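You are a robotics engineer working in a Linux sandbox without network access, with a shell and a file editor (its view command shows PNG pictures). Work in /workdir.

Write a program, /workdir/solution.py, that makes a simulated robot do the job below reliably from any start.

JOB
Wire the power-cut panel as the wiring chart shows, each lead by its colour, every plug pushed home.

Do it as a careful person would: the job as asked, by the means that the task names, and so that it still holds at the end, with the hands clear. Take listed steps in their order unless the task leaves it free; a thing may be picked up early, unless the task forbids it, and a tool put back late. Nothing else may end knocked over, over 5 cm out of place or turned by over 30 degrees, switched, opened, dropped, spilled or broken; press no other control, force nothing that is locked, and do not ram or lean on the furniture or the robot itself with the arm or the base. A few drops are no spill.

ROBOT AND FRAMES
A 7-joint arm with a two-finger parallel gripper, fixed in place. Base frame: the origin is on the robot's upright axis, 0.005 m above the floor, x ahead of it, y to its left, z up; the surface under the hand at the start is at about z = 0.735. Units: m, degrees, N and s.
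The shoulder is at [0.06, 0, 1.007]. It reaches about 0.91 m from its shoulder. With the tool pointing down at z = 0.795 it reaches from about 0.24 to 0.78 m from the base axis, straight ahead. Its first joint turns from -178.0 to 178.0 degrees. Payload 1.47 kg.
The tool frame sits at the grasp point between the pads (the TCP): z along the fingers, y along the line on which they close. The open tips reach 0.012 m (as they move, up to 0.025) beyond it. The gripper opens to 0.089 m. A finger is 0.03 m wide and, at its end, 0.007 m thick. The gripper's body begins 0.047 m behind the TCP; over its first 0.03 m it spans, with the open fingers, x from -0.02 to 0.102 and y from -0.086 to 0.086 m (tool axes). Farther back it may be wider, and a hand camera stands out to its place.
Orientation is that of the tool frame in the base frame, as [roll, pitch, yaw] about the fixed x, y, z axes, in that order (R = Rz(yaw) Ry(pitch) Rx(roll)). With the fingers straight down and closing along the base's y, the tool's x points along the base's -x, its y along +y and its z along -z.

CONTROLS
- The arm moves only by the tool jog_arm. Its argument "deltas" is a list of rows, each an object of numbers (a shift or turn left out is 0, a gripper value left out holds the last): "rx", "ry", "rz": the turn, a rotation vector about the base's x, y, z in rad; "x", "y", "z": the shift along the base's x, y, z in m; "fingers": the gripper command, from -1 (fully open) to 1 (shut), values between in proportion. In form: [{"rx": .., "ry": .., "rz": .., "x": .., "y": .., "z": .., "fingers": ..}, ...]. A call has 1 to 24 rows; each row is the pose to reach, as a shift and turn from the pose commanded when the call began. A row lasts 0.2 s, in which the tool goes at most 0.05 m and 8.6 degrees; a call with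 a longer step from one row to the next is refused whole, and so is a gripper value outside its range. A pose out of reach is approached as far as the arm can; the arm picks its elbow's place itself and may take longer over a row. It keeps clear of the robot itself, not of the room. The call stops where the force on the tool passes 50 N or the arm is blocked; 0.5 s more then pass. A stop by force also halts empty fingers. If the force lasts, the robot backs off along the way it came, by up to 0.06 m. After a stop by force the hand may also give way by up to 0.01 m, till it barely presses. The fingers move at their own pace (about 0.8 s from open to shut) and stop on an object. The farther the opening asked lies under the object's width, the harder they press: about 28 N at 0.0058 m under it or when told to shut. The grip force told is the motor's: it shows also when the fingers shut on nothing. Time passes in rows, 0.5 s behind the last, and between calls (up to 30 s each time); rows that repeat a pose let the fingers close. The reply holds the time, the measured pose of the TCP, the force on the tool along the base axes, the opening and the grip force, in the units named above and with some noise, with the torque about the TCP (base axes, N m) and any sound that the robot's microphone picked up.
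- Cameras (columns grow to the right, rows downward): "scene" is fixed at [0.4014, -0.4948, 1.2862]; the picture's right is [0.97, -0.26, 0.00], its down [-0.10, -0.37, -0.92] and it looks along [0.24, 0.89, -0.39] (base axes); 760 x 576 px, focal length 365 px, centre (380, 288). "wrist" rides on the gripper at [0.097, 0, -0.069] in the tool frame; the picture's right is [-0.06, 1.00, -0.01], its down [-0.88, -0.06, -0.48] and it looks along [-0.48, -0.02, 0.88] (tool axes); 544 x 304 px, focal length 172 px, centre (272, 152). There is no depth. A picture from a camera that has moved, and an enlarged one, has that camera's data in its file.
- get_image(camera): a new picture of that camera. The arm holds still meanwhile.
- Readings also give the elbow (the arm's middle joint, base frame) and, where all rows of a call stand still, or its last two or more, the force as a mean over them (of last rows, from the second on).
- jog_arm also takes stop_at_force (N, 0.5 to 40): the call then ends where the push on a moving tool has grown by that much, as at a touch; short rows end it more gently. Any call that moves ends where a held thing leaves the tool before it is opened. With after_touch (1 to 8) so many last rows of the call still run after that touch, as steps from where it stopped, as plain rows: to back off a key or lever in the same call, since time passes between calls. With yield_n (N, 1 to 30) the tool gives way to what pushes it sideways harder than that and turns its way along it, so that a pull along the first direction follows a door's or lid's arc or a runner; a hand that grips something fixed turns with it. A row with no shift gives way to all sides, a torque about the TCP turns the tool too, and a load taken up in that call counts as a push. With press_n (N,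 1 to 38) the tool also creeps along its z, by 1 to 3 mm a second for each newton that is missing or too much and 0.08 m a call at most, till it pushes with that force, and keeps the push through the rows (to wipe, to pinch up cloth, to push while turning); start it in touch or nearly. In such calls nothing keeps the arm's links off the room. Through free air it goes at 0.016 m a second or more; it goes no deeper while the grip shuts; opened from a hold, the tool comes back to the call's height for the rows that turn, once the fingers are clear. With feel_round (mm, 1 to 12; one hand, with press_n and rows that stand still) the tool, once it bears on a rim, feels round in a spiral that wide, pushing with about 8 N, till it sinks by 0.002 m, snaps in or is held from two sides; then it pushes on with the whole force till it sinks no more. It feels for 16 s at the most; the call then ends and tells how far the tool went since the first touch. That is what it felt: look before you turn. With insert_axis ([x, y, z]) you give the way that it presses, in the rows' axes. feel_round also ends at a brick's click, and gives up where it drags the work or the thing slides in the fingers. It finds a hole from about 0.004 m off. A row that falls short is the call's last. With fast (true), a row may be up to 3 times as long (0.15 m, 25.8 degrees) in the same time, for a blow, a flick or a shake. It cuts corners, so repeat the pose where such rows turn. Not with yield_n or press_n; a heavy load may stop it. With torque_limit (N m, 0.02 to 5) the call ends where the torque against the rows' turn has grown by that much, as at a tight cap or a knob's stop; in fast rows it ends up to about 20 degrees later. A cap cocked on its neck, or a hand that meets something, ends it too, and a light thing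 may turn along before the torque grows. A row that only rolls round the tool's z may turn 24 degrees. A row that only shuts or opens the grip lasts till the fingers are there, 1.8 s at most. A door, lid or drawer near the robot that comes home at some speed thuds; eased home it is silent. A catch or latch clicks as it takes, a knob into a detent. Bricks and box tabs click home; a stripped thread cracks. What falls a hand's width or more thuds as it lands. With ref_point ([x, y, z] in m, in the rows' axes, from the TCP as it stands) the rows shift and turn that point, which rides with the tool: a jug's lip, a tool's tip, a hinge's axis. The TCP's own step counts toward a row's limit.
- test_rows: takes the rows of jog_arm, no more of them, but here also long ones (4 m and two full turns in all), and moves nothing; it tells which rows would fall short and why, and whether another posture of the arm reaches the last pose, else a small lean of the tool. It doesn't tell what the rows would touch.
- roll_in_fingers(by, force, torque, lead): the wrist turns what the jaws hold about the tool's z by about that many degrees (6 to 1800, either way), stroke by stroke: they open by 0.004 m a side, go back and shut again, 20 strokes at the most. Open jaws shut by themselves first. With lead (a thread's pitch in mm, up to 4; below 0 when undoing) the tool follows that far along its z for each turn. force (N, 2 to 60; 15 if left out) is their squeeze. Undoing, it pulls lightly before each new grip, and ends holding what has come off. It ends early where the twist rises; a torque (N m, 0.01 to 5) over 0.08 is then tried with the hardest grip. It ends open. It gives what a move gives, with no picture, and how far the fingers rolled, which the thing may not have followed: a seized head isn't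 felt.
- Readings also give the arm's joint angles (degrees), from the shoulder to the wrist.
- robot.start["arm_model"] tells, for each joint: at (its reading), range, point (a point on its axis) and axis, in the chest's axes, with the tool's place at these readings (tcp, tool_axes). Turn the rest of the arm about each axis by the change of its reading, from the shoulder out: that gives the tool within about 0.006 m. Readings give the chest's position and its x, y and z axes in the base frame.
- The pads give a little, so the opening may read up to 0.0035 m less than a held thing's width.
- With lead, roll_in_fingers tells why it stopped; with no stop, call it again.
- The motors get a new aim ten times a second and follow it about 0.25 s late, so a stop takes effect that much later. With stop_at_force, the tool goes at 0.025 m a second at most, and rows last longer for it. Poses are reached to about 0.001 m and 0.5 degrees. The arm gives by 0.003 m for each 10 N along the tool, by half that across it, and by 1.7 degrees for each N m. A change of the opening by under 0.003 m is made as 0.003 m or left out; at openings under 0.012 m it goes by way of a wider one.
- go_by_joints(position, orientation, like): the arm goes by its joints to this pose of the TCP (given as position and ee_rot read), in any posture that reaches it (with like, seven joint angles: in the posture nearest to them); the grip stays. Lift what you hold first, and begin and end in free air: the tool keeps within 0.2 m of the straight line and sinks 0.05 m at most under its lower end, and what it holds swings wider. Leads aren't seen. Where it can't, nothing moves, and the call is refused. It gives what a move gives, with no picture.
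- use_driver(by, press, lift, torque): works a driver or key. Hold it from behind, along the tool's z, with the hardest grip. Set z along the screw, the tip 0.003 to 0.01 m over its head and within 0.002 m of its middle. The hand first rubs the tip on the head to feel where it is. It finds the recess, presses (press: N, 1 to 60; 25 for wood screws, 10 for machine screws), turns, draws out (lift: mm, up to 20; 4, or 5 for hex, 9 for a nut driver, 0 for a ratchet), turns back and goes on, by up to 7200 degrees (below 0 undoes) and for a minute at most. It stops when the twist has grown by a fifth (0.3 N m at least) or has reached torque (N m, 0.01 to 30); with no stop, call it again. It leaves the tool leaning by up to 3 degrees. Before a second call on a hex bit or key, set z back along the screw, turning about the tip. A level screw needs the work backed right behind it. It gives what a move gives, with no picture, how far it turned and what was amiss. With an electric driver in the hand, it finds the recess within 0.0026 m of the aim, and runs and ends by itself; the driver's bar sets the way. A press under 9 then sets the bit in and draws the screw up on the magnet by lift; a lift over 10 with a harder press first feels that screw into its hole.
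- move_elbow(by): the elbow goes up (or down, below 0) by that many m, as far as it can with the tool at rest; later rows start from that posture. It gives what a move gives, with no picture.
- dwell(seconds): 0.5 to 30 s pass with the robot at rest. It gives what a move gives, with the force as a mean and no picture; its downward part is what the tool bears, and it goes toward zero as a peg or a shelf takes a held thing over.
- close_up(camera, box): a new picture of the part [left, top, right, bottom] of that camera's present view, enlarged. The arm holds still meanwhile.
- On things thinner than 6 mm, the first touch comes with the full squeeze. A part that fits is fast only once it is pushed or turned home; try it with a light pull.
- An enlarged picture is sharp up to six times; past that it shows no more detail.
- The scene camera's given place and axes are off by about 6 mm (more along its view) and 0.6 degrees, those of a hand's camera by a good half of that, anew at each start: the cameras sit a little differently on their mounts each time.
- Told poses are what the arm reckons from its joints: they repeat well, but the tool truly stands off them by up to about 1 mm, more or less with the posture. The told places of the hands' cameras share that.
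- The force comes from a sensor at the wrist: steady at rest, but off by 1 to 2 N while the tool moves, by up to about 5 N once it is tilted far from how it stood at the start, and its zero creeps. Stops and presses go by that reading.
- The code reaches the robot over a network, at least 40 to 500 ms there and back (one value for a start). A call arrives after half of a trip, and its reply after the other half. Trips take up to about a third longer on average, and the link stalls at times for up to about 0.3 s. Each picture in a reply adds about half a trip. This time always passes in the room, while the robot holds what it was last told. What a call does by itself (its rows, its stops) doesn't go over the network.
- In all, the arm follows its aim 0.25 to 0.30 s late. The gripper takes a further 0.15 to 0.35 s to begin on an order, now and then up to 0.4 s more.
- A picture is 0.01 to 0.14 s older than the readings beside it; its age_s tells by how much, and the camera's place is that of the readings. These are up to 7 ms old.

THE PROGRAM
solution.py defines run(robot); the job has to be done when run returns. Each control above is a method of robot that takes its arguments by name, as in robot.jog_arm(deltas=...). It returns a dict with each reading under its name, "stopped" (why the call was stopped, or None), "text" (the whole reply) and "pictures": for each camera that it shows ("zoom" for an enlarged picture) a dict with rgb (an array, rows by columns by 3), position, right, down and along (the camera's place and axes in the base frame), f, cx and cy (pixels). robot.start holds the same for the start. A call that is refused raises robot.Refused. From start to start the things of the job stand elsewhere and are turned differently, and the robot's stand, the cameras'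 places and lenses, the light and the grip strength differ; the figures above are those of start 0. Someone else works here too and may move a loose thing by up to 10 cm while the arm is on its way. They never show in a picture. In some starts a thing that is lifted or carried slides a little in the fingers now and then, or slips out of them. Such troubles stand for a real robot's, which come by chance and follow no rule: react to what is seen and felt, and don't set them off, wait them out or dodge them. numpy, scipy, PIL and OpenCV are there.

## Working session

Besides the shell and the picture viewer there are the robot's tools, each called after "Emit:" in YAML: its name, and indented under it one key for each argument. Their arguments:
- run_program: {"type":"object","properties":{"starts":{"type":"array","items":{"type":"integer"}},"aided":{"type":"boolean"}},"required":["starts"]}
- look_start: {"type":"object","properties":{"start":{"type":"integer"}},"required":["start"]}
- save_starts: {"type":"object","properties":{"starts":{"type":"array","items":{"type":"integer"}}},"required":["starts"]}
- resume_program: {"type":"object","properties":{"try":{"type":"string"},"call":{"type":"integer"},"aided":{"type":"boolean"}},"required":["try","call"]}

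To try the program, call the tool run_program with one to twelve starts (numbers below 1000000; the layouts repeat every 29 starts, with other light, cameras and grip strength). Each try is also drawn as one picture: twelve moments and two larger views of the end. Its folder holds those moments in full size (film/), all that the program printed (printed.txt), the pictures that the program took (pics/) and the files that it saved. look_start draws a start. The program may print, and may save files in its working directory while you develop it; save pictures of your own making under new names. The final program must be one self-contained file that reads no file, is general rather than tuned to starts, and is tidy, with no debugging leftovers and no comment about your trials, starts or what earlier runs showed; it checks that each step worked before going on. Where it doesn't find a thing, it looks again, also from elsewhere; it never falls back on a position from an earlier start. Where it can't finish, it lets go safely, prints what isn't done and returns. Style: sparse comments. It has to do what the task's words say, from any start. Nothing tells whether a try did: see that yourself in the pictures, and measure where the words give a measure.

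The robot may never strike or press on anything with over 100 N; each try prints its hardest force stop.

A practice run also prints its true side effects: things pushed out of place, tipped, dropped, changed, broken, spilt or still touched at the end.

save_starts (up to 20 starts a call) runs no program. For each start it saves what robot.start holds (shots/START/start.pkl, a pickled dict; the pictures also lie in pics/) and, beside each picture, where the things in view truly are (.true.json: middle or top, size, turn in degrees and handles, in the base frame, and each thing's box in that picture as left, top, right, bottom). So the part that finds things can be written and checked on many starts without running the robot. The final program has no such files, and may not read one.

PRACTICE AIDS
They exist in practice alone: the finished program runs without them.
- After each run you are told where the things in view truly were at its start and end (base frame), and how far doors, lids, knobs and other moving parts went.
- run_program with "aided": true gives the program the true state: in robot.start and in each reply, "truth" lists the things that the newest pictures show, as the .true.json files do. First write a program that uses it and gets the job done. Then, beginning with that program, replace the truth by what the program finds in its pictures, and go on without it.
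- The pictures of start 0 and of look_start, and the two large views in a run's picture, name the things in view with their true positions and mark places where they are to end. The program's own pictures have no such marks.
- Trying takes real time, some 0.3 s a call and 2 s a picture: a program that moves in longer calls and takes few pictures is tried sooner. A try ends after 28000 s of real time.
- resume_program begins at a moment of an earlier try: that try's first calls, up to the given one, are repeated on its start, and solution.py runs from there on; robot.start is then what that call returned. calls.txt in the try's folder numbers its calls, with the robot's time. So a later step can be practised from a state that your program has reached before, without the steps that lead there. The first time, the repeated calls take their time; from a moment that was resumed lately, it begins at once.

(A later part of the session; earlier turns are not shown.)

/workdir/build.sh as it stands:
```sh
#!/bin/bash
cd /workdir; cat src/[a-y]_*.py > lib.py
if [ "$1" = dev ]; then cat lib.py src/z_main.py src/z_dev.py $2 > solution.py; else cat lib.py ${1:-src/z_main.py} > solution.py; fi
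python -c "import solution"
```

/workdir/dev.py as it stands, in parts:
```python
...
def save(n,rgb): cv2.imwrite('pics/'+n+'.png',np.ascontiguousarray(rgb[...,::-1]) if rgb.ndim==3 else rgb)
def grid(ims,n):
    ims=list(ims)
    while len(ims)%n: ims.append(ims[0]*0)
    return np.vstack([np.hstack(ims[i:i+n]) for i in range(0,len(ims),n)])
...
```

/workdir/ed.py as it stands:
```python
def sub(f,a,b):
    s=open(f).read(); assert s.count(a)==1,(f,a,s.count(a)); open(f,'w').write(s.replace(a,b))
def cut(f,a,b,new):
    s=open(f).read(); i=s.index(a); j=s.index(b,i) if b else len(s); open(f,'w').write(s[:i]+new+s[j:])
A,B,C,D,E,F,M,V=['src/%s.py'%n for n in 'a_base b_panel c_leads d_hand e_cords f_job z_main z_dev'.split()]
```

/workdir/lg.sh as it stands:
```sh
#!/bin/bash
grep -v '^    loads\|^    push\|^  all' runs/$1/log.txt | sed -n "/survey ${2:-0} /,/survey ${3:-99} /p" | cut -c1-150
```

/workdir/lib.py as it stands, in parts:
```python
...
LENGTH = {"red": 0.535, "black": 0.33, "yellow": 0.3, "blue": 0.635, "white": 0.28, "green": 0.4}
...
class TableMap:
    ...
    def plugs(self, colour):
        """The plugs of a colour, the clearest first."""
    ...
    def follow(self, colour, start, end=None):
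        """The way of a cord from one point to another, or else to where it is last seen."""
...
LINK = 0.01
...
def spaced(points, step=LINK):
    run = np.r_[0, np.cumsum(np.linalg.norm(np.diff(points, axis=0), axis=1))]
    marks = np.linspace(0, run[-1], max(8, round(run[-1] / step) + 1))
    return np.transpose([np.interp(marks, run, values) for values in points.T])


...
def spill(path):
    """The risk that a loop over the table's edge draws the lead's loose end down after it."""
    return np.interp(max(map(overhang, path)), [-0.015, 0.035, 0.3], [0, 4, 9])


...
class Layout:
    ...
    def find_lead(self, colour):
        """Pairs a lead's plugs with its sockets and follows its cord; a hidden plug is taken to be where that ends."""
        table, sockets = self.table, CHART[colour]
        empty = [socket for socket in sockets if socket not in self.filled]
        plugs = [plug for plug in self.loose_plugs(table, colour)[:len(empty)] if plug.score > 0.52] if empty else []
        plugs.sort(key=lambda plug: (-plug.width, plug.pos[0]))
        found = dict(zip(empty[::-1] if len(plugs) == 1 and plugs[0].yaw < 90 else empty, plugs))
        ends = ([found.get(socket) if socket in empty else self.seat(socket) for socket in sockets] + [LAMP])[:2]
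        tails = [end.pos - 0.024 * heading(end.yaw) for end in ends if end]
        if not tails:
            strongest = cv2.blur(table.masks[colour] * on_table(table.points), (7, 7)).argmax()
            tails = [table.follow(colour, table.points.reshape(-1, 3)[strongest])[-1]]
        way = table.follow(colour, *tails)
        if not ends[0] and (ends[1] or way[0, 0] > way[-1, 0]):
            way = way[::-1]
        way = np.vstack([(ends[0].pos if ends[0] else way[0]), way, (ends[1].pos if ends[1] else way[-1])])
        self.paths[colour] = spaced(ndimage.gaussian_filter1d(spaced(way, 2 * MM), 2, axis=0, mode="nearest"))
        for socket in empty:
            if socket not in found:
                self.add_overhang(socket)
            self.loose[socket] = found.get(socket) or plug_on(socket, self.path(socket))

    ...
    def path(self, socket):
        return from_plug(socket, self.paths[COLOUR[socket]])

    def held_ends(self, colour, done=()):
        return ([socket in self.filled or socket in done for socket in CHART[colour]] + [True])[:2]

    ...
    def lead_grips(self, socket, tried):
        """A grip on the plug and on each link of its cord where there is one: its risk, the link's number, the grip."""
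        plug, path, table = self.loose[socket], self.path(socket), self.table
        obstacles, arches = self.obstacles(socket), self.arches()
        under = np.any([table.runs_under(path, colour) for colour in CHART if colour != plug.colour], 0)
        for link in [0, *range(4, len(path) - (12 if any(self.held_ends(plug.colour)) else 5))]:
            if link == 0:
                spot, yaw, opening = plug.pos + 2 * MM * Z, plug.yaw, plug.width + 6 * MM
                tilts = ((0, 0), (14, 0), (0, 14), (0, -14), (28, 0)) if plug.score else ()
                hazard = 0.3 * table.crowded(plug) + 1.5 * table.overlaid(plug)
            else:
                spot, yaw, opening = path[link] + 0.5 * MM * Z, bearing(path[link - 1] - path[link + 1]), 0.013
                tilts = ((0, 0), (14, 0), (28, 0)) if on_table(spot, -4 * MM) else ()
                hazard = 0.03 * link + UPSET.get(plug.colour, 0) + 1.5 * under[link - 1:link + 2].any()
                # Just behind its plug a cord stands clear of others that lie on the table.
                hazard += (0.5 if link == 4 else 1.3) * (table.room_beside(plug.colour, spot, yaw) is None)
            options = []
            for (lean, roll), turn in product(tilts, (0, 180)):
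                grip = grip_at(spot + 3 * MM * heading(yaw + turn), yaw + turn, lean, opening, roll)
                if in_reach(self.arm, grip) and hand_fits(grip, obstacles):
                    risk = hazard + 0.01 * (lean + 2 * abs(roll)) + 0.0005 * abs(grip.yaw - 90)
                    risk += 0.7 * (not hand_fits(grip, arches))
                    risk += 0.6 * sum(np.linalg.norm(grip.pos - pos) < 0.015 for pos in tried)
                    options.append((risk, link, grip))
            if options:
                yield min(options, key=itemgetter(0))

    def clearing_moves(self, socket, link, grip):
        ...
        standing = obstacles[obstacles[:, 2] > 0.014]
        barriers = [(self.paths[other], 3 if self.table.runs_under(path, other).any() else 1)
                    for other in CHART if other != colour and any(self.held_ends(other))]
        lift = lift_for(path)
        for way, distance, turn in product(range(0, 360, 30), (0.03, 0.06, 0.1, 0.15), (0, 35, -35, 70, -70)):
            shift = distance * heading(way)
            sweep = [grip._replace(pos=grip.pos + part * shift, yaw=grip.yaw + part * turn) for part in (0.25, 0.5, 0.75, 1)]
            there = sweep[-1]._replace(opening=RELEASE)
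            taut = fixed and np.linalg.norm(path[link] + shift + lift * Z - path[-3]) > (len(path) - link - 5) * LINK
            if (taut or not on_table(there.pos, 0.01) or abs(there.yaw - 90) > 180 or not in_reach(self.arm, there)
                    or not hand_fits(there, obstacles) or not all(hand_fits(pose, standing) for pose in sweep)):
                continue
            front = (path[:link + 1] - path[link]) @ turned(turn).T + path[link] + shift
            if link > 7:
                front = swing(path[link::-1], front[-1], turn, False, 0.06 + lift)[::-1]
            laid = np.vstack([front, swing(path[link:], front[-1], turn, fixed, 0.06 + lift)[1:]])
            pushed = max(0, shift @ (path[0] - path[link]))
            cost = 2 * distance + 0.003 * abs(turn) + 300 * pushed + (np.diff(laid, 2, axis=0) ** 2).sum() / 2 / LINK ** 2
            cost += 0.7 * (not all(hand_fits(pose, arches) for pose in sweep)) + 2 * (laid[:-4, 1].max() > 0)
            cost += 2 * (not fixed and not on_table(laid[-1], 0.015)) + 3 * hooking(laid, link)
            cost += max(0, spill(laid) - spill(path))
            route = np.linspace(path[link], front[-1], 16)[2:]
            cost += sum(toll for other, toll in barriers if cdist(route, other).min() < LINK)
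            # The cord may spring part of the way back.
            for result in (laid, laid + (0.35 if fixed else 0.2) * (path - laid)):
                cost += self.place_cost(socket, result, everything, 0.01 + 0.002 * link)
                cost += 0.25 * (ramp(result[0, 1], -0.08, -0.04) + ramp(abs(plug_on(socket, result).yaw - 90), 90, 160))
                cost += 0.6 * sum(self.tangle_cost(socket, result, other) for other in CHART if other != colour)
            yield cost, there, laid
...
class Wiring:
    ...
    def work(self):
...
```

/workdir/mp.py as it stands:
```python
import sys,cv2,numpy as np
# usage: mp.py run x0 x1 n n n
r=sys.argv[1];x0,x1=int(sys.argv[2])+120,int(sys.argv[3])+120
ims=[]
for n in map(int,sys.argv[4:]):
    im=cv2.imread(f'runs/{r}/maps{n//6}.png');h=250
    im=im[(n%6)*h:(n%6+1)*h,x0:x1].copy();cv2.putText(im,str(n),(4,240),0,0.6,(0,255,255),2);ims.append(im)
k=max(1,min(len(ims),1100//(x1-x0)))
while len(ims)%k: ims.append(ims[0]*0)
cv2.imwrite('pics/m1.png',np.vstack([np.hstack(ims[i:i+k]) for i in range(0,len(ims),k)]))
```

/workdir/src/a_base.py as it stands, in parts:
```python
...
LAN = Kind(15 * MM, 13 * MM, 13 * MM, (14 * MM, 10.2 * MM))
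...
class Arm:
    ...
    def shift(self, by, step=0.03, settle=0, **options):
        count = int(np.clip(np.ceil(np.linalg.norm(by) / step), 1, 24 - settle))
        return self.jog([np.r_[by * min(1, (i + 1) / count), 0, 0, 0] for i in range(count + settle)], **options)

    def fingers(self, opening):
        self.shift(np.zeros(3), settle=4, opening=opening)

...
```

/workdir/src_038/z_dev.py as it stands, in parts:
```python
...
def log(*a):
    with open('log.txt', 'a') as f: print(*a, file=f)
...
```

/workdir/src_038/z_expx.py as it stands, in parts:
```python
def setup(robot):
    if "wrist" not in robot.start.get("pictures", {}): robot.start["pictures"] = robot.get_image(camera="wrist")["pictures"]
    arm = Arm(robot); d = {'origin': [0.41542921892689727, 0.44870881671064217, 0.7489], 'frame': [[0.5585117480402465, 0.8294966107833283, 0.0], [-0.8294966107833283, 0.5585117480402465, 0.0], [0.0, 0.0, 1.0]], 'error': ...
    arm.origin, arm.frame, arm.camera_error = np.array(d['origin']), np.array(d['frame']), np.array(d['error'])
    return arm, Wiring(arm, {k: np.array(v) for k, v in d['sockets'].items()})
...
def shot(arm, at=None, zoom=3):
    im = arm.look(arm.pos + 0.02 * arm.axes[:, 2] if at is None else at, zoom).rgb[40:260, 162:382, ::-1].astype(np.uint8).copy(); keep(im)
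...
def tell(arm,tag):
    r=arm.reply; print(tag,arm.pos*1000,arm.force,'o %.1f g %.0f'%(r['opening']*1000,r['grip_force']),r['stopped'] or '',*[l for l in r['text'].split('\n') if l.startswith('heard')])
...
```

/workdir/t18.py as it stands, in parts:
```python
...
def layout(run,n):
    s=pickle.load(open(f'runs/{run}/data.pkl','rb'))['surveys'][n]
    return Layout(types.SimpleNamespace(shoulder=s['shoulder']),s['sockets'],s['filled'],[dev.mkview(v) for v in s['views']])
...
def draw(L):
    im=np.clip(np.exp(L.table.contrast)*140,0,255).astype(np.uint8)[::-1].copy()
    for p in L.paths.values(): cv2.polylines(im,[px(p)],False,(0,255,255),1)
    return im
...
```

View /workdir/pics/m1.png

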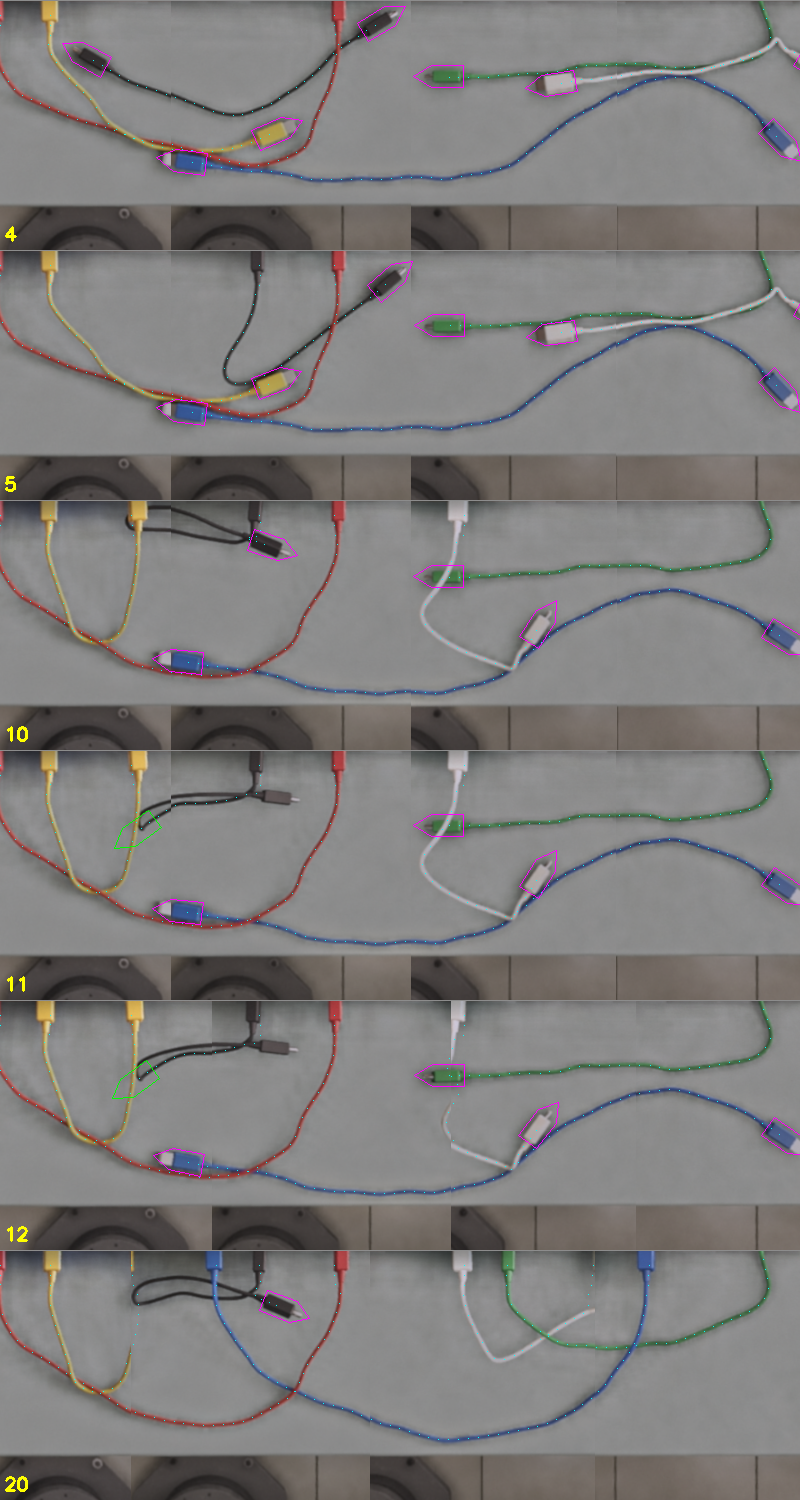

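```bash
cd /workdir && cat t18.py | head -40; cat t20.py
```

```text
import dev,pickle,glob,time,sys,types
from lib import *
def layout(run,n):
    s=pickle.load(open(f'runs/{run}/data.pkl','rb'))['surveys'][n]
    return Layout(types.SimpleNamespace(shoulder=s['shoulder']),s['sockets'],s['filled'],[dev.mkview(v) for v in s['views']])
def short(s): return COLOUR[s][:3]+'LR'[CHART[COLOUR[s]].index(s)]
def plan(L):
    done=frozenset();o=[]
    while len(done)<len(L.loose):
        s=min((s for s in L.loose if s not in done),key=lambda s:L.cost(s,done));c=L.cost(s,done)-L.remaining(done|{s});done|={s}
        o.append(short(s)+(':%.1f'%c if c>0.25 else ''))
    return ' '.join(o)
def px(p): return np.c_[(p[:,0]+0.12)*1000,-p[:,1]*1000-1].round().astype(np.int32)
def draw(L):
    im=np.clip(np.exp(L.table.contrast)*140,0,255).astype(np.uint8)[::-1].copy()
    for p in L.paths.values(): cv2.polylines(im,[px(p)],False,(0,255,255),1)
    return im
if __name__=='__main__':
    for k in range(2,10):
        t=time.time();L=layout('015_start%d'%k,0);t1=time.time();print(k,plan(L),'%.1f %.1f'%(t1-t,time.time()-t1))
    ims=[]
    for k,n,so in ((9,15,'router LAN 2'),(9,16,'router LAN 2'),(9,14,'router LAN 2'),(3,2,'terminal POWER'),(3,15,'battery LIGHT'),(6,7,'terminal POWER'),(8,12,'battery LIGHT'),(3,8,'battery USB'),(3,24,'router WAN'),(6,0,'router POWER'),(6,17,'terminal POWER'),(3,19,'battery 9 V')):
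        L=layout('015_start%d'%k,n);t=time.time();m=L.clearing_move(so,[]);im=draw(L)
        print(k,n,so,L.loose[so].score>0,'pinned',L.pinned(so),m and (m[0].lean,m[0].roll),'%.1f'%(time.time()-t))
        if m:
            cv2.polylines(im,[px(m[2])],False,(255,0,255),2);a,b=px(np.array([m[0].pos,m[1].pos]));cv2.arrowedLine(im,tuple(a.tolist()),tuple(b.tolist()),(255,255,255),1)
        x=int(np.clip(px(L.path(so))[6,0]-190,0,650));ims.append(im[:220,x:x+380])
    dev.save('m1',dev.grid(ims,3))
from t18 import *
ims=[]
NAMES={short(s):s for s in COLOUR}
for a in sys.argv[1:]:
    r,n,so=a.split(':');so=NAMES[so]
    L=layout(r,int(n));t=time.time();m=L.best_clearing(so,[]);im=draw(L);link=m[1];m=m[:1]+m[2:]
    print(a,L.loose[so].score>0,'pinned %.1f'%L.pinned(so),'cost %.1f'%m[0],link,m[1] and (m[1].lean,m[1].roll,round(m[2].yaw-m[1].yaw)),'%.1fs'%(time.time()-t))
    if m[1]:
        cv2.polylines(im,[px(m[3])],False,(255,0,255),2);a,b=px(np.array([m[1].pos,m[2].pos]));cv2.arrowedLine(im,tuple(a.tolist()),tuple(b.tolist()),(255,255,255),1)
    x=int(np.clip(px(L.path(so))[10,0]-190,0,650));ims.append(im[:,x:x+380])
dev.save('m1',dev.grid(ims,3))
```

```bash
cd /workdir && cat > p.py <<'EOF'
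from ed import *
sub(E, '''        way = table.follow(colour, *tails)
''', '''        way = table.follow(colour, *tails)
        if len(tails) == 2 and LINK * len(spaced(way)) < 0.5 * LENGTH[colour]:
            # The cord touches itself, and the shortest way leaves out a loop.
            way = table.follow(colour, tails[0])
            way = np.vstack([way, table.follow(colour, way[-1], tails[1])])
''')
EOF
python p.py && ./build.sh dev && python - <<'EOF'
import re,glob,ast
from lib import LENGTH
for f in sorted(glob.glob('runs/03[028]_*/log.txt')):
    n=-1;out=[]
    for l in open(f):
        if l.startswith('--- survey'): n=int(l.split()[2]); head=l
        if l.startswith('  all'):
            d=ast.literal_eval(re.search(r'\{.*\}',l).group(0))
            for c,k in d.items():
                if c in l.split('{')[0] and k*0.01<0.72*LENGTH[c]: out.append('%d:%s%d'%(n,c[:3],k))
    if out: print(f.split('/')[1],' '.join(out[:12]))
EOF
python t20.py 038_start100:10:blaR 038_start100:11:blaR 038_start100:13:blaR 038_start100:18:blaR 038_start100:19:blaR 038_start100:6:blaR
```

```text
030_start31 1:bla20 2:bla20 3:bla20 4:bla20 5:bla20 6:bla20 7:bla21 8:bla22 9:bla22
030_start32 8:bla15 9:bla15 10:bla14 11:bla15 12:bla15 13:bla15 14:bla15
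032_start41 5:bla14 12:blu42 13:blu42 14:blu42 15:blu42 16:blu42 17:blu42 18:blu42 19:blu41 20:blu41 21:blu41 22:blu41
032_start43 4:blu42 5:blu42 6:blu42 7:blu42 8:blu42 9:blu42 10:blu42 11:blu42 12:blu41 13:blu41 14:blu41 15:blu41
032_start59 0:whi8 1:whi8 2:whi8 3:whi8 4:whi8 5:whi8 6:whi8 7:whi8 8:whi8 9:whi8 10:whi8 11:whi8
038_start100 6:bla8 7:bla8 8:bla8 9:bla8 10:bla8 11:bla16 12:bla16 13:bla12 14:bla16 15:bla16 16:bla8 17:bla8
038_start100:10:blaR True pinned 0.0 cost 4.3 4 (0, 0, 35) 0.6s
038_start100:11:blaR False pinned 0.0 cost inf None None 0.0s
038_start100:13:blaR True pinned 0.0 cost 6.9 0 (0, 0, 0) 1.1s
038_start100:18:blaR True pinned 0.0 cost 3.0 0 (14, 0, 70) 0.9s
038_start100:19:blaR True pinned 0.0 cost 3.3 0 (14, 0, 70) 0.9s
038_start100:6:blaR True pinned 0.0 cost 4.3 4 (0, 0, 35) 0.6s
```

View /workdir/pics/m1.png

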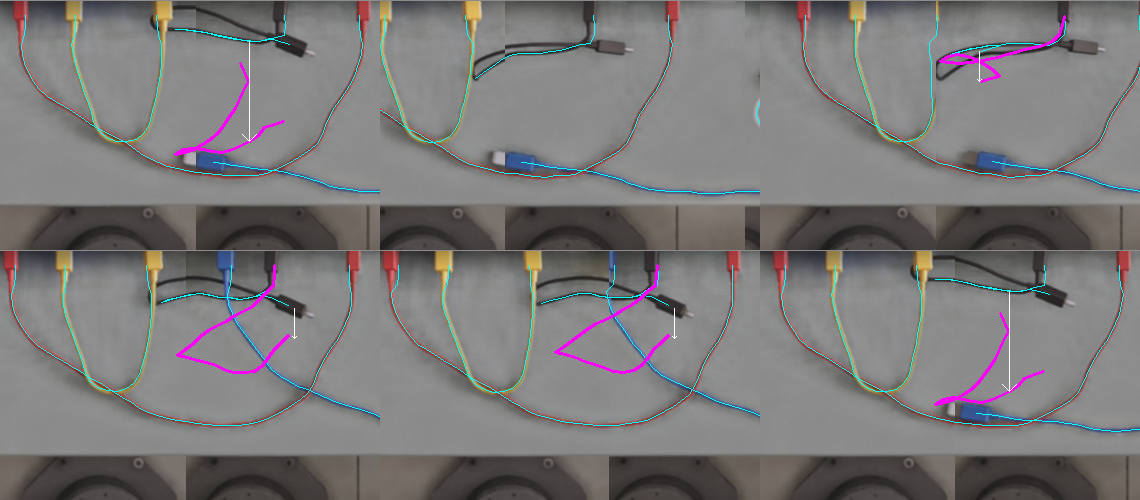

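```bash
cd /workdir && cat e_state.py mkexp.py; tail -20 e7.py; sed -n '240,252p;548,558p' runs/038_start100/calls.txt | tr '\n' ';'
```

```text
WHO=['white']
def state(arm, tag):
    out=[]
    for cam in ('scene',):
        for t in arm.robot.get_image(camera=cam).get('truth'):
            if t['name']==WHO[0]+' plug':
                out.append('%s%s y%.0f t%.0f h%.1f'%('U' if max(t['size'][:2])>.014 else 'B',I(arm.frame.T@(np.array(t['centre'])-arm.origin)),wrap(t['yaw']+90-bearing(arm.frame[:,0])),t['tilt'],1000*np.ptp(t['foot_top_z'])))
    print(tag,*out)
def tell(arm,tag):
    r=arm.reply; print(tag,arm.pos*1000,arm.force,'o %.1f g %.0f'%(r['opening']*1000,r['grip_force']),r['stopped'] or '',*[l for l in r['text'].split('\n') if l.startswith('heard')])
import pickle,sys
d=pickle.load(open(f'runs/{sys.argv[1]}/data.pkl','rb'))['frame']
open('src/z_expx.py','w').write('''
def setup(robot):
    if "wrist" not in robot.start.get("pictures", {}): robot.start["pictures"] = robot.get_image(camera="wrist")["pictures"]
    arm = Arm(robot); d = %r
    arm.origin, arm.frame, arm.camera_error = np.array(d['origin']), np.array(d['frame']), np.array(d['error'])
    return arm, Wiring(arm, {k: np.array(v) for k, v in d['sockets'].items()})
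IMS = []
def shot(arm, at=None, zoom=3):
    im = arm.look(arm.pos + 0.02 * arm.axes[:, 2] if at is None else at, zoom).rgb[40:260, 162:382, ::-1].astype(np.uint8).copy(); keep(im)
def keep(im):
    cv2.putText(im, str(len(IMS)), (3, 14), 0, 0.5, (0, 255, 255)); IMS.append(im); ims = IMS + [im * 0] * (-len(IMS) %% 5)
    cv2.imwrite('v.png', np.vstack([np.hstack(ims[i:i + 5]) for i in range(0, len(ims), 5)]))
SCENE = []
def scene(arm, at, half=60):
    if not SCENE: SCENE.append(View(arm.robot.get_image(camera='scene')['pictures']['scene']).reframe(arm.origin, arm.frame))
    m = SCENE[0].project(at)
    keep(cv2.resize(np.asarray(arm.robot.close_up(camera='scene', box=np.r_[m - half, m + half].tolist())['pictures']['zoom']['rgb'])[..., ::-1].astype(np.uint8), (220, 220), interpolation=cv2.INTER_AREA))
''' % d + open(sys.argv[2]).read())
WHO=['white']
def state(arm, tag):
    out=[]
    for cam in ('scene',):
        for t in arm.robot.get_image(camera=cam).get('truth'):
            if t['name']==WHO[0]+' plug':
                out.append('%s%s y%.0f t%.0f h%.1f'%('U' if max(t['size'][:2])>.014 else 'B',I(arm.frame.T@(np.array(t['centre'])-arm.origin)),wrap(t['yaw']+90-bearing(arm.frame[:,0])),t['tilt'],1000*np.ptp(t['foot_top_z'])))
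    print(tag,*out)
def tell(arm,tag):
    r=arm.reply; print(tag,arm.pos*1000,arm.force,'o %.1f g %.0f'%(r['opening']*1000,r['grip_force']),r['stopped'] or '',*[l for l in r['text'].split('\n') if l.startswith('heard')])
def _run(robot):
    arm, job = setup(robot); job.filled={'terminal POWER','battery 12 V','terminal LAN','router WAN'}
    for so in ('battery USB','phone POWER'):
        job.survey(); job.wire(so); state(arm,so)
240 446.5 s jog_arm;241 448.7 s jog_arm;242 450.9 s jog_arm;243 455.6 s jog_arm;244 457.1 s go_by_joints;245 457.2 s close_up;246 459.6 s go_by_joints;247 459.7 s close_up;248 461.2 s go_by_joints;249 461.3 s close_up;250 462.9 s go_by_joints;251 463.0 s close_up;252 466.3 s go_by_joints;548 1019.1 s jog_arm;549 1023.7 s jog_arm;550 1025.6 s go_by_joints;551 1025.6 s close_up;552 1028.1 s go_by_joints;553 1028.2 s close_up;554 1029.8 s go_by_joints;555 1029.9 s close_up;556 1031.6 s go_by_joints;557 1031.6 s close_up;558 1033.8 s go_by_joints;
```

```bash
cd /workdir && cat > p.py <<'EOF'
from ed import *
sub(E, '''        for link in [0, *range(4, len(path) - (12 if any(self.held_ends(plug.colour)) else 5))]:
''', '''        for link in [0, *range(4, len(path) - 5)]:
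''')
sub(E, '''                # Just behind its plug''', '''                hazard += 3 * (any(self.held_ends(plug.colour)) and link >= len(path) - 12)
                # Just behind its plug''')
sub(E, '''            taut = fixed and np.linalg.norm(path[link] + shift + lift * Z - path[-3]) > (len(path) - link - 5) * LINK
            if (taut or not on_table''', '''            strain = fixed * (np.linalg.norm(path[link] + shift + lift * Z - path[-3]) - (len(path) - link - 5) * LINK)
            if (strain > 0.03 or not on_table''')
sub(E, "cost += max(0, spill(laid) - spill(path))", "cost += max(0, spill(laid) - spill(path)) + 6 * (strain > 0)")
EOF
python p.py && ./build.sh dev && python t20.py 038_start100:11:blaR 038_start100:12:blaR 038_start100:14:blaR && (cat e_state.py; cat <<'EOF'
def _run(robot):
    arm, job = setup(robot); job.filled={'terminal POWER','battery 9 V','terminal LAN','router WAN','router POWER'}
    job.touch_table = lambda: None
    job.work()
EOF
) > e7.py; python mkexp.py 038_start100 e7.py && ./build.sh dev src/z_expx.py
```

```text
038_start100:11:blaR False pinned 0.0 cost 5.0 4 (0, 0, 0) 0.3s
038_start100:12:blaR False pinned 0.0 cost 4.9 4 (0, 0, 0) 0.3s
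038_start100:14:blaR False pinned 0.0 cost 5.0 4 (0, 0, 0) 0.3s
```

Emit:
resume_program:
  try: "038_start100"
  call: 243

```text
start 100: the program ran to its end; ended at 1396 s after 492 calls; force stops 0; side effects: pc white lead is still touched; picture: runs/043_start100/film.png
truly, at the start (base frame, m): red lead middle [0.483, 0.188, 0.751]; red plug middle [0.273, 0.326, 0.754], turned 78.0 degrees; red plug middle [0.585, -0.035, 0.754], turned -174.0 degrees; black lead middle [0.494, 0.244, 0.751]; black plug middle [0.435, 0.389, 0.754], turned 14.0 degrees; black plug middle [0.601, 0.131, 0.754], turned -131.0 degrees; yellow lead middle [0.396, 0.29, 0.753]; yellow plug middle [0.316, 0.419, 0.755], turned 38.0 degrees; yellow plug middle [0.46, 0.151, 0.755], turned -148.0 degrees; blue lead middle [0.575, -0.042, 0.751]; blue plug middle [0.386, 0.2, 0.755], turned 26.0 degrees; blue plug middle [0.735, -0.274, 0.755], turned 167.0 degrees; white lead middle [0.747, -0.162, 0.757]; white plug middle [0.657, -0.061, 0.757], turned 42.0 degrees; white plug middle [0.814, -0.259, 0.754], turned -83.0 degrees; green lead middle [0.727, -0.119, 0.752]
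truly, at the end (base frame, m): red lead middle [0.409, 0.236, 0.76]; red plug middle [0.404, 0.441, 0.782], turned -56.0 degrees; red plug middle [0.59, 0.163, 0.782], turned -56.0 degrees; black lead middle [0.512, 0.135, 0.782]; black plug middle [0.547, 0.224, 0.782], turned -53.0 degrees; black plug middle [0.614, 0.128, 0.784], turned 14.0 degrees; yellow lead middle [0.389, 0.316, 0.767]; yellow plug middle [0.432, 0.4, 0.782], turned -56.0 degrees; yellow plug middle [0.478, 0.332, 0.783], turned -54.0 degrees; blue lead middle [0.541, 0.015, 0.759]; blue plug middle [0.526, 0.263, 0.782], turned -55.0 degrees; blue plug middle [0.767, -0.096, 0.782], turned -56.0 degrees; white lead middle [0.612, 0.021, 0.823]; white plug middle [0.661, 0.057, 0.784], turned -59.0 degrees; white plug middle [0.6, -0.011, 0.767], turned 164.0 degrees; green lead middle [0.719, -0.126, 0.759]
~~~^^^^^^^^
  File "solution.py", line 1309, in g
    r = f(self, *a, **k)
  File "solution.py", line 1116, in wire
    if trouble > 0.5 and self.lay_clear(socket, trouble - 0.5 * max(0, self.attempts[socket] - 2)):
                         ~~~~~~~~~~~~~~^^^^^^^^^^^^^^^^^^^^^^^^^^^^^^^^^^^^^^^^^^^^^^^^^^^^^^^^^^^
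  File "solution.py", line 1309, in g
    r = f(self, *a, **k)
  File "solution.py", line 1151, in lay_clear
    self.let_go()
    ~~~~~~~~~~~^^
  File "solution.py", line 1086, in let_go
    raise GiveUp("the hand is caught in a cord")
<run_path>.GiveUp: the hand is caught in a cord

6w whiRsp whiR~ whiRt~ blaR blaR~ blaR~ whiR blaR~ 7 whiRt~ whiR~ whiR~ greL~ 8 9 bluRp 10
```

```bash
cd /workdir && grep -v '^    loads\|^  all' runs/043_start100/log.txt | sed -n '1,45p' | cut -c1-130; ./lg.sh 043_start100 2 30 | grep -v '^  File\|^    [a-z~]\|^  *~' | cut -c1-125 | head -110
```

```text
--- survey 0 call 9 whiL:0.4 whiR:0.3 bluL:1.2 greL:0.8 bluR blaR
wire whiL white17(559,-84,189;0.83) 
  take [565 -84 31] [187 8 0] True dz 0.9 o 18.5 call 15
  roll -20
    push [1.2 2.2 0.4] [-1.  -6.6  4.2] False [  8.  -19.9] 18.5
    push [1.2 2.3 0.4] [-1.2 -8.8  3.9] False [  7.7 -19.8] 18.5
    push [ 1.3  3.4 -0. ] [-0.2 -8.2  2.3] False [  7.7 -14. ] 18.5
    push [ 0.9  3.6 -0.9] [-0.9 -9.3  1.4] False [ 7.9 -8.1] 17.6
    push [ 0.6  3.9 -1.5] [ -1.1 -11.2   1. ] False [ 7.8 -2. ] 17.1
    push [ 0.6  4.  -1.4] [ -1.9 -14.3   2.6] False [ 7.7 -1.9] 17.1
    push [ 0.5  4.  -1.5] [ -3.3 -20.3   4.8] False [ 7.4 -1.7] 17.1
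    push [ 0.5  4.2 -1.5] [ -4.3 -23.7   5.1] False [ 7.  -1.6] 17.1
    push [ 0.6  5.2 -1.5] [ -3.  -25.2   5. ] False [ 7.3 -1.7] 17.1
    push [ 0.5  9.  -1.7] [ -1.2 -21.5   2.3] True [ 7.4 -1.8] 17.1
    push [ 0.5  9.  -1.7] [ 0.4 -0.6 -0.1] False [ 7.3 -1.9] 17.1
  press home 25 N lean 7.3
--- survey 1 call 44 whiR:0.8 bluL:1.2 greL:1.0 bluR blaR
wire whiR white12(673,-75,10;0.62) 
  take [668 -77 31] [12 8 0] True dz 0.2 o 12.0 call 50
    push [-0.3  4.2 -0.5] [ 0.2 -2.3 -0.3] False [ 8.  -0.1] 12.0
    push [-0.   6.3 -2.1] [ 1.3 -2.9 -2.9] False [ 7.9 -0.1] 12.0
    push [ 0.   6.6 -2.2] [-0.6 -7.9 -0.7] False [7.7 0. ] 12.0
    push [ 0.1  6.5 -2.6] [ -1.8 -11.1   0.4] False [7.6 0.1] 12.0
    push [ 0.1  6.5 -2.5] [ -3.6 -16.7   2.5] False [7.9 0.2] 12.0
    push [ 0.1  6.9 -2.5] [ -4.1 -19.1   3.6] False [8.2 0.1] 12.0
    push [ 0.2  7.9 -2.5] [ -5.3 -23.7   3.9] False [8.4 0.5] 12.0
    push [ 0.3  8.3 -2.7] [ -5.3 -26.5   4.7] False [8.3 0.4] 12.0
    push [ 0.2  8.9 -2.7] [ -5.1 -29.    4.2] False [9.1 0.6] 12.0
    push [ 0.2  9.3 -2.7] [ -5.4 -31.9   3.8] False [10.2  0.4] 12.0
    push [ 0.3 10.9 -2.3] [ -5.2 -33.4   3.7] False [11.8  0.5] 12.0
    push [ 0.3 11.8 -2.2] [ -3.5 -35.1   3.2] False [13.2  0.5] 12.0
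    push [ 0.3 11.7 -2.2] [ -4.2 -38.6   3.3] False [13.1  0.5] 12.0
    push [ 0.2 11.8 -2.2] [ -5.2 -42.4   4.5] False [13.4  0.5] 12.0
    push [ 0.2 11.6 -2.1] [ 0.3 -1.9 -0.8] False [13.6 -0.1] 12.0
  press stuck 42 N lean 13.6
  put_down
  inspect whiR None
--- survey 2 call 88 whiR bluL:1.2 greL bluR blaR
wire whiR white12(582,-154,-3;0.00) 
  clear 2.4 link 4 to [513 -148 26] 163 plug [552 -154 0]
  take [543 -149 26] [163 0 0] True dz 3.6 o 3.1 call 101
      ! row 5: touch4 [513 -148 30] [-0.3 -0.6  1.8]
--- survey 3 call 116 whiR:4.0 bluL:1.1 bluR blaR greL
wire whiR white12(316,-210,221;0.00) 
  clear 5.3 link 4 to [395 -115 26] 110 plug [377 -90 0]
--- survey 2 call 88 whiR bluL:1.2 greL bluR blaR
wire whiR white12(582,-154,-3;0.00) 
  clear 2.4 link 4 to [513 -148 26] 163 plug [552 -154 0]
  take [543 -149 26] [163 0 0] True dz 3.6 o 3.1 call 101
      ! row 5: touch4 [513 -148 30] [-0.3 -0.6  1.8]
--- survey 3 call 116 whiR:4.0 bluL:1.1 bluR blaR greL
wire whiR white12(316,-210,221;0.00) 
  clear 5.3 link 4 to [395 -115 26] 110 plug [377 -90 0]
      ! row 17: touch5 [345 -202 29] [ 0.2 -0.5  0.7]
  take [345 -203 26] [180 0 0] False dz 3.5 o 0.0 call 124
--- survey 4 call 135 whiR bluL:1.1 greL bluR blaR
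wire blaR black12(265,-45,-19;0.66) 
--- survey 5 call 145 whiR bluL:1.1 bluR blaR greL
wire blaR black12(269,-46,-23;0.70) 
  clear 4.2 link 4 to [230 -142 26] 247 plug [246 -108 0]
  take [230 -47 26] [177 0 0] True dz 0.7 o 2.8 call 153
      ! row 2: touch6 [232 -50 44] [ 3.3  3.9 -6.7]
--- survey 6 call 167 blaR:2.6 whiR bluL:1.1 greL bluR
wire blaR black12(157,-33,185;0.54) 
  clear 15.3 link 13 to [219 -67 26] 196 plug [185 -110 0]
  take [203 -44 26] [161 0 0] True dz -0.1 o 2.5 call 175
--- survey 7 call 190 whiR:0.6 greL:3.0 blaR:1.3 bluL:1.1 bluR
wire whiR white12(579,-114,76;0.53) 
  take [577 -121 31] [82 8 0] True dz -0.0 o 16.5 call 196
--- survey 8 call 207 whiR:0.8 bluL:1.1 greL:1.0 blaR:0.3 bluR
wire blaR black12(284,-57,-18;0.53) 
  clear 2.2 link 0 to [270 -86 27] 202 plug [268 -83 0]
  take [285 -60 27] [166 0 0] True dz 0.6 o 16.0 call 213
--- survey 9 call 228 blaR:0.9 whiR:0.6 bluL:1.1 greL:1.1 bluR
wire blaR black12(275,-99,-42;0.75) 
  take [271 -95 28] [-45 8 0] True dz 0.4 o 12.0 call 234
  press home 35 N lean 11.2
--- survey 10 call 264 whiR:4.0 bluL:1.1 bluR greL
wire whiR white12(315,-210,220;0.00) 
  clear 4.7 link 6 to [452 -152 26] 110 plug [428 -108 0]
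      ! row 17: touch5 [365 -202 29] [-0.1 -0.4  1.4]
  take [366 -203 26] [180 0 0] False dz 3.6 o 0.0 call 273
--- survey 11 call 284 whiR bluL:1.1 greL bluR
wire whiR white12(559,-166,-11;0.00) 
  clear 2.5 link 7 to [493 -113 26] 177 plug [560 -94 0]
  take [495 -141 26] [142 0 0] True dz 0.1 o 2.8 call 292
--- survey 12 call 307 whiR:1.3 bluL:1.1 greL:1.1 bluR
wire whiR white12(602,-96,64;0.73) 
  covered
  clear 1.3 link 0 to [632 -148 27] 30 plug [632 -149 0]
  take [602 -96 27] [65 0 0] True dz 2.3 o 16.8 call 316
--- survey 13 call 331 whiR greL:1.2 bluL:1.1 bluR
wire greL green12(446,-77,180;0.69) pinned 1.0
  clear 1.2 link 5 to [598 -77 26] -29 plug [556 -48 0]
  take [498 -77 26] [6 0 0] True dz -0.0 o 3.6 call 339
--- survey 14 call 354 greL whiR:0.8 bluL:1.1 bluR
wire greL green12(546,-51,133;0.81) 
  take [550 -57 31] [130 8 0] True dz 0.2 o 12.0 call 360
  press home 17 N lean 7.9
--- survey 15 call 384 whiR:0.3 bluL:1.1 bluR
wire bluL blue15(184,-162,172;0.78) 
  take [190 -163 31] [171 8 0] True dz 0.3 o 15.1 call 390
  press home 9 N lean 8.0
--- survey 16 call 414 whiR:0.4 bluR
wire bluR blue15(779,-137,-5;0.77) 
  take [772 -137 28] [-5 8 0] True dz 0.8 o 15.1 call 420
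      short [-1 -7 -4] [-16.2, 72.5, -5.1, 26.9, -0.6, 74.7, 43.8]
  put_down
--- survey 17 call 435 whiR bluR
wire bluR blue15(771,-96,-2;0.76) 
  take [762 -96 29] [-4 14 0] True dz 0.3 o 14.8 call 441
  press home 13 N lean 14.2
--- survey 18 call 466 whiR:3.2
wire whiR white12(623,-147,39;0.00) 
  overlaid
  clear 4.6 link 15 to [439 -97 26] 137 plug [573 -143 0]
  take [493 -126 26] [137 0 0] True dz 0.1 o 2.5 call 474
      ! row 7: touch4 [439 -97 75] [ 1.   0.8 -1.3]
      ! row 3: touch4 [463 -79 93] [ 0.2  0.2 -1.7]
      ! row 2: touch4 [450 -54 101] [-0.3 -2.  -4. ]
      ! row 2: touch4 [423 -64 97] [ 1.4 -0.  -2.4]
Traceback (most recent call last):
<run_path>.GiveUp: the hand is caught in a cord
```

```bash
cd /workdir && python mp.py 043_start100 200 850 1 2 3 4 9 10 11 12 13 15 16 17 | tail -1
```

```text
(no output)
```

View /workdir/pics/m1.png

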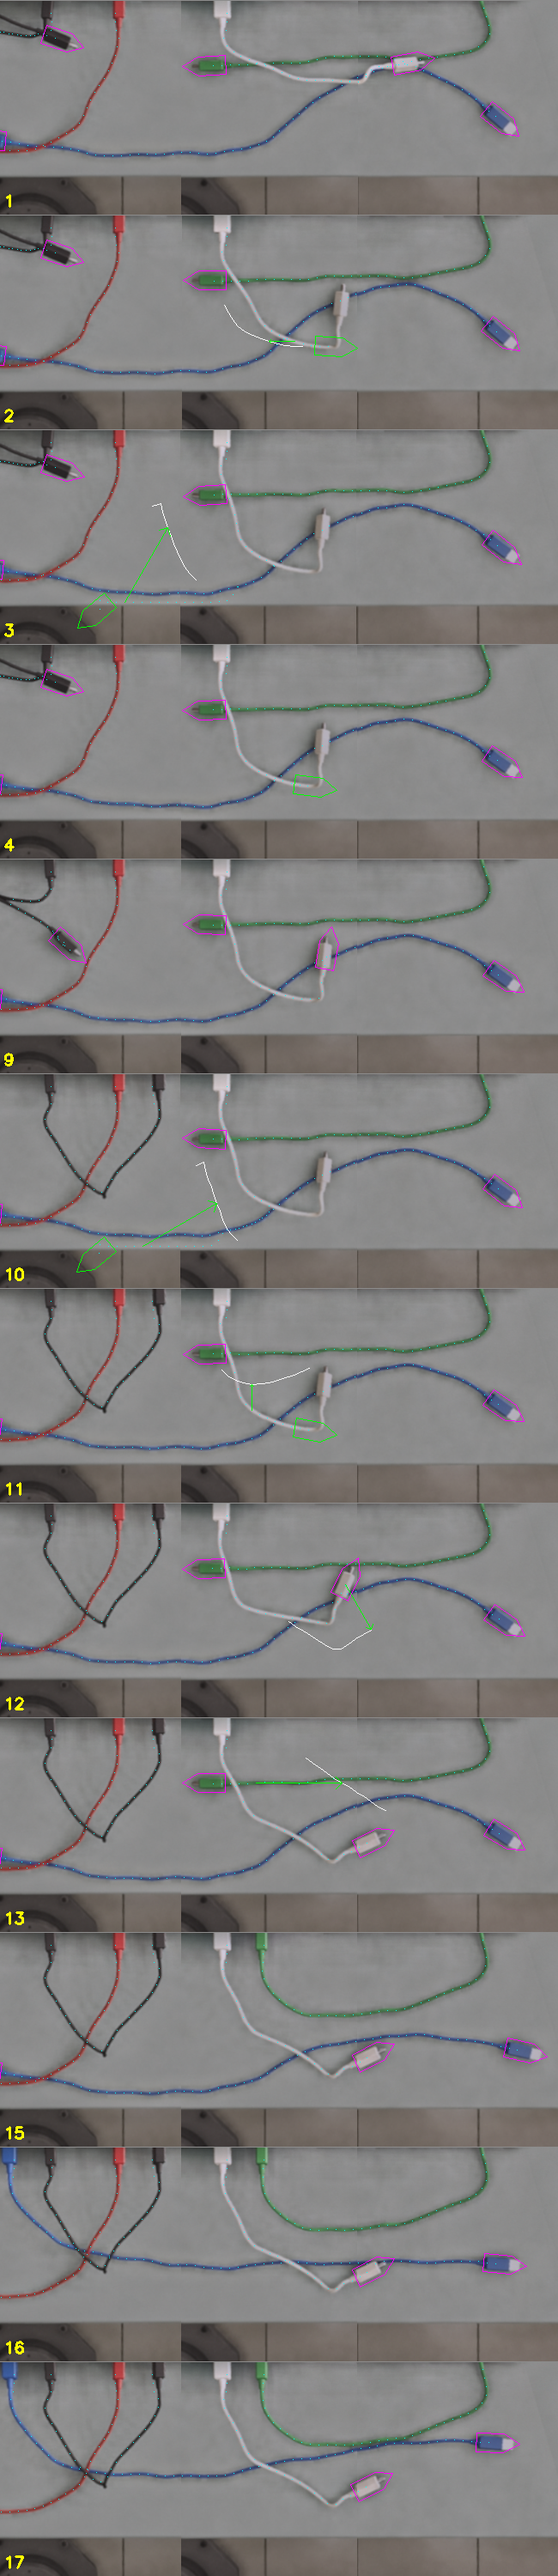

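```bash
cd /workdir && cat > t43.py <<'EOF'
from t18 import *
from PIL import Image
ims=[]
for n in (2,3,9,18):
    L=layout('043_start100',n); t=L.table
    sl=np.s_[::-1,400:800]
    ims.append(draw(L)[:,400:800]); ims.append(np.dstack([t.masks['white'][sl]*255]*3).astype(np.uint8))
    c=t.contrast@np.exp(2j*np.pi*np.arange(3)/3)
    ims.append(np.dstack([np.clip(128+c.real[sl]*900,0,255)]*3).astype(np.uint8))
    print([(round(p.score,2),p.width) for p in t.plugs('white')])
g=dev.grid(ims,3)
f=np.array(Image.open('runs/043_start100/film.png').convert('RGB'))[600:,40:1240]
dev.save('m1',np.vstack([g,f]))
EOF
python t43.py; for b in 030 032 038; do for d in runs/${b}_*; do echo -n "${d#runs/}: "; tail -1 $d/printed.txt | tr ' ' '\n' | grep '[0-9LR][a-zD]' | tr '\n' ' ' | cut -c1-100; echo; done; done | grep -v ': $'
```

```text
[(np.float64(0.46), 0.012), (np.float64(0.45), 0.012)]
[(np.float64(0.51), 0.012), (np.float64(0.51), 0.012)]
[(np.float64(0.52), 0.012)]
[]
030_start29: yelRt~ yelRt~ yelRt~ yelRt~ 

030_start30: blaLt~ blaLt~ redLp 

030_start31: yelRt yelRt~ 

030_start32: blaLt 

030_start34: yelRt~ 

030_start42: yelRt~ whiLr whiLr whiLr whiLr whiLr whiLr whiLt~ whiLr whiLr whiRt~ whiRt~ whiRt~ whiRt~ whiRt~ 

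030_start50: redRsp 

032_start41: bluRt~ bluRt~ bluRt~ bluRt~ 

032_start43: bluLt~ 

032_start44: blaLt~ bluLD 

032_start71: whiLr whiLr whiLr whiLr whiLr 

038_start100: 5mmmmmm 6w whiRsp blaRt 

038_start52: 7w 

038_start61: whiLt~ 
```

View /workdir/pics/m1.png

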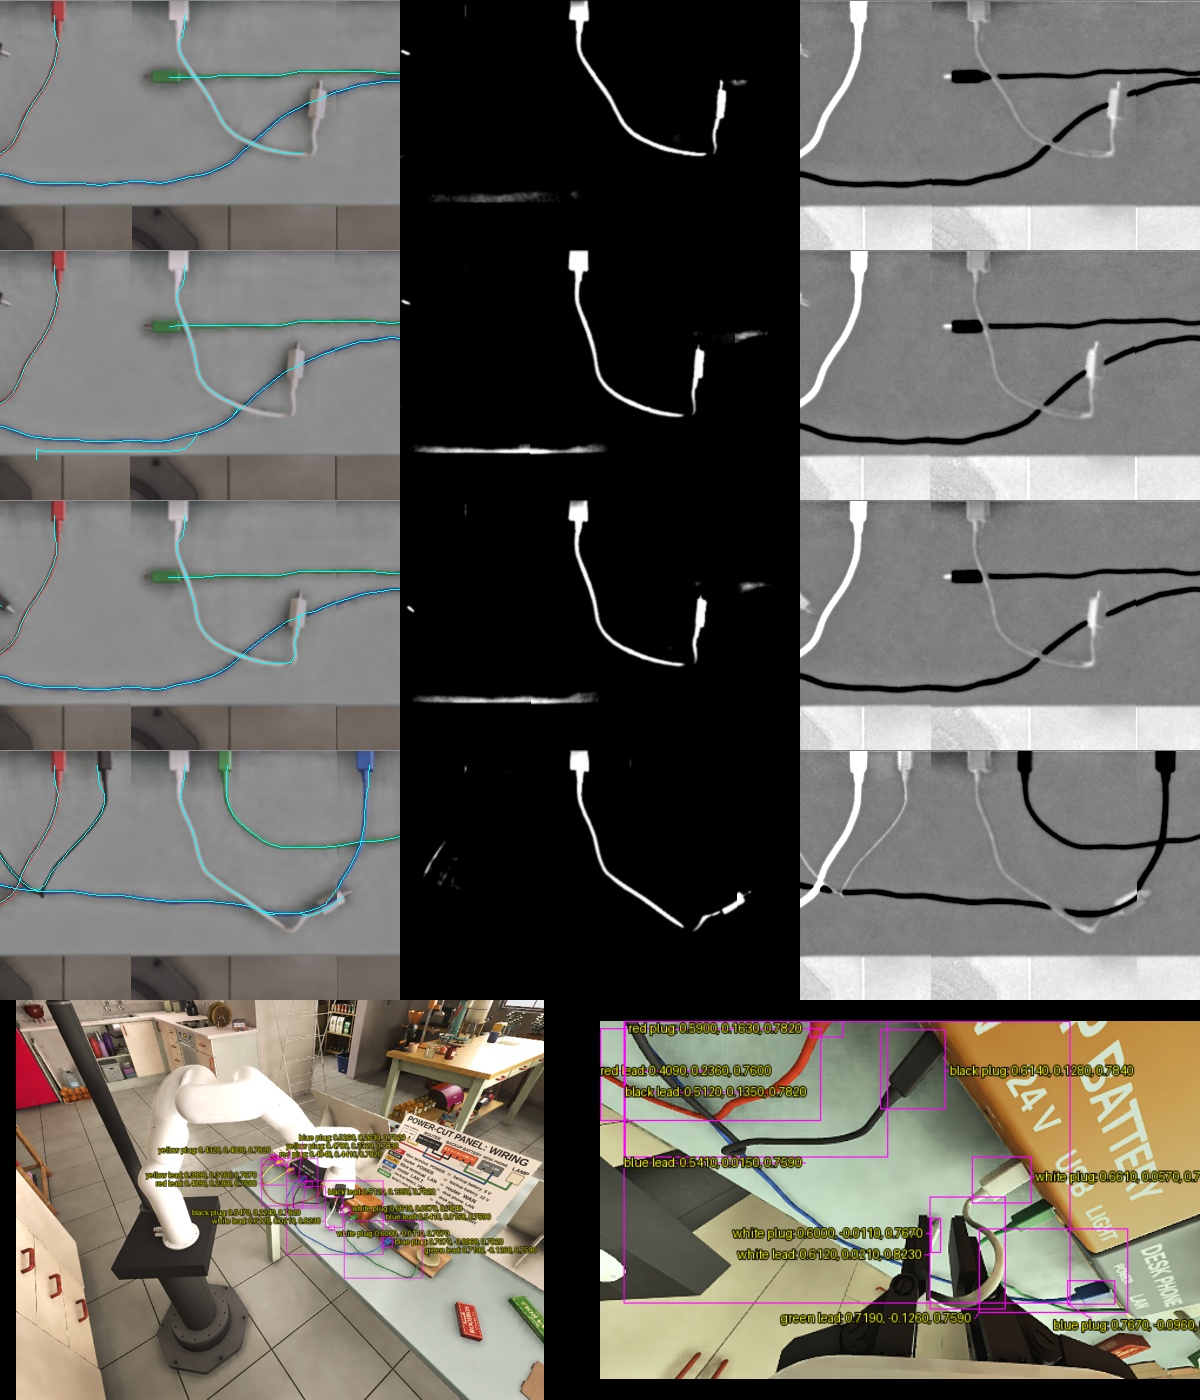

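```bash
cd /workdir && tail -22 runs/043_start100/calls.txt | tr '\n' ';'; (cat e_state.py; cat <<'EOF'
def _run(robot):
    arm, job = setup(robot)
    def T(tag): tell(arm, tag); shot(arm, zoom=1.6)
    T('start'); print(arm.angles)
    arm.shift(0.08 * Z, step=0.01, stop_at_force=4); T('up')
    arm.shift(0.1 * Z, step=0.01, stop_at_force=4, opening=0.045); T('up45')
    arm.shift(0.1 * Z, step=0.01, stop_at_force=4); T('up45')
    arm.shift(-0.01 * Z, step=0.01); arm.fingers(0.085); T('wide')
    arm.shift(0.06 * Z, step=0.01, stop_at_force=8); T('up')
    arm.shift(0.06 * Z, step=0.01, stop_at_force=8); T('up')
    arm.shift(0.06 * Z, step=0.01, stop_at_force=8); T('up')
EOF
) > e7.py; python mkexp.py 038_start100 e7.py && ./build.sh dev src/z_expx.py
```

```text
714 1357.0 s go_by_joints;715 1361.5 s jog_arm;716 1365.5 s jog_arm;717 1367.5 s jog_arm;718 1369.0 s jog_arm;719 1370.3 s jog_arm;720 1372.7 s jog_arm;721 1374.3 s jog_arm;722 1376.5 s jog_arm;723 1379.4 s jog_arm;724 1380.2 s jog_arm;725 1382.0 s jog_arm;726 1383.8 s jog_arm;727 1384.7 s jog_arm;728 1386.5 s jog_arm;729 1387.7 s jog_arm;730 1388.9 s jog_arm;731 1390.0 s jog_arm;732 1391.8 s jog_arm;733 1393.2 s jog_arm;734 1394.2 s jog_arm;735 1396.1 s jog_arm;
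```

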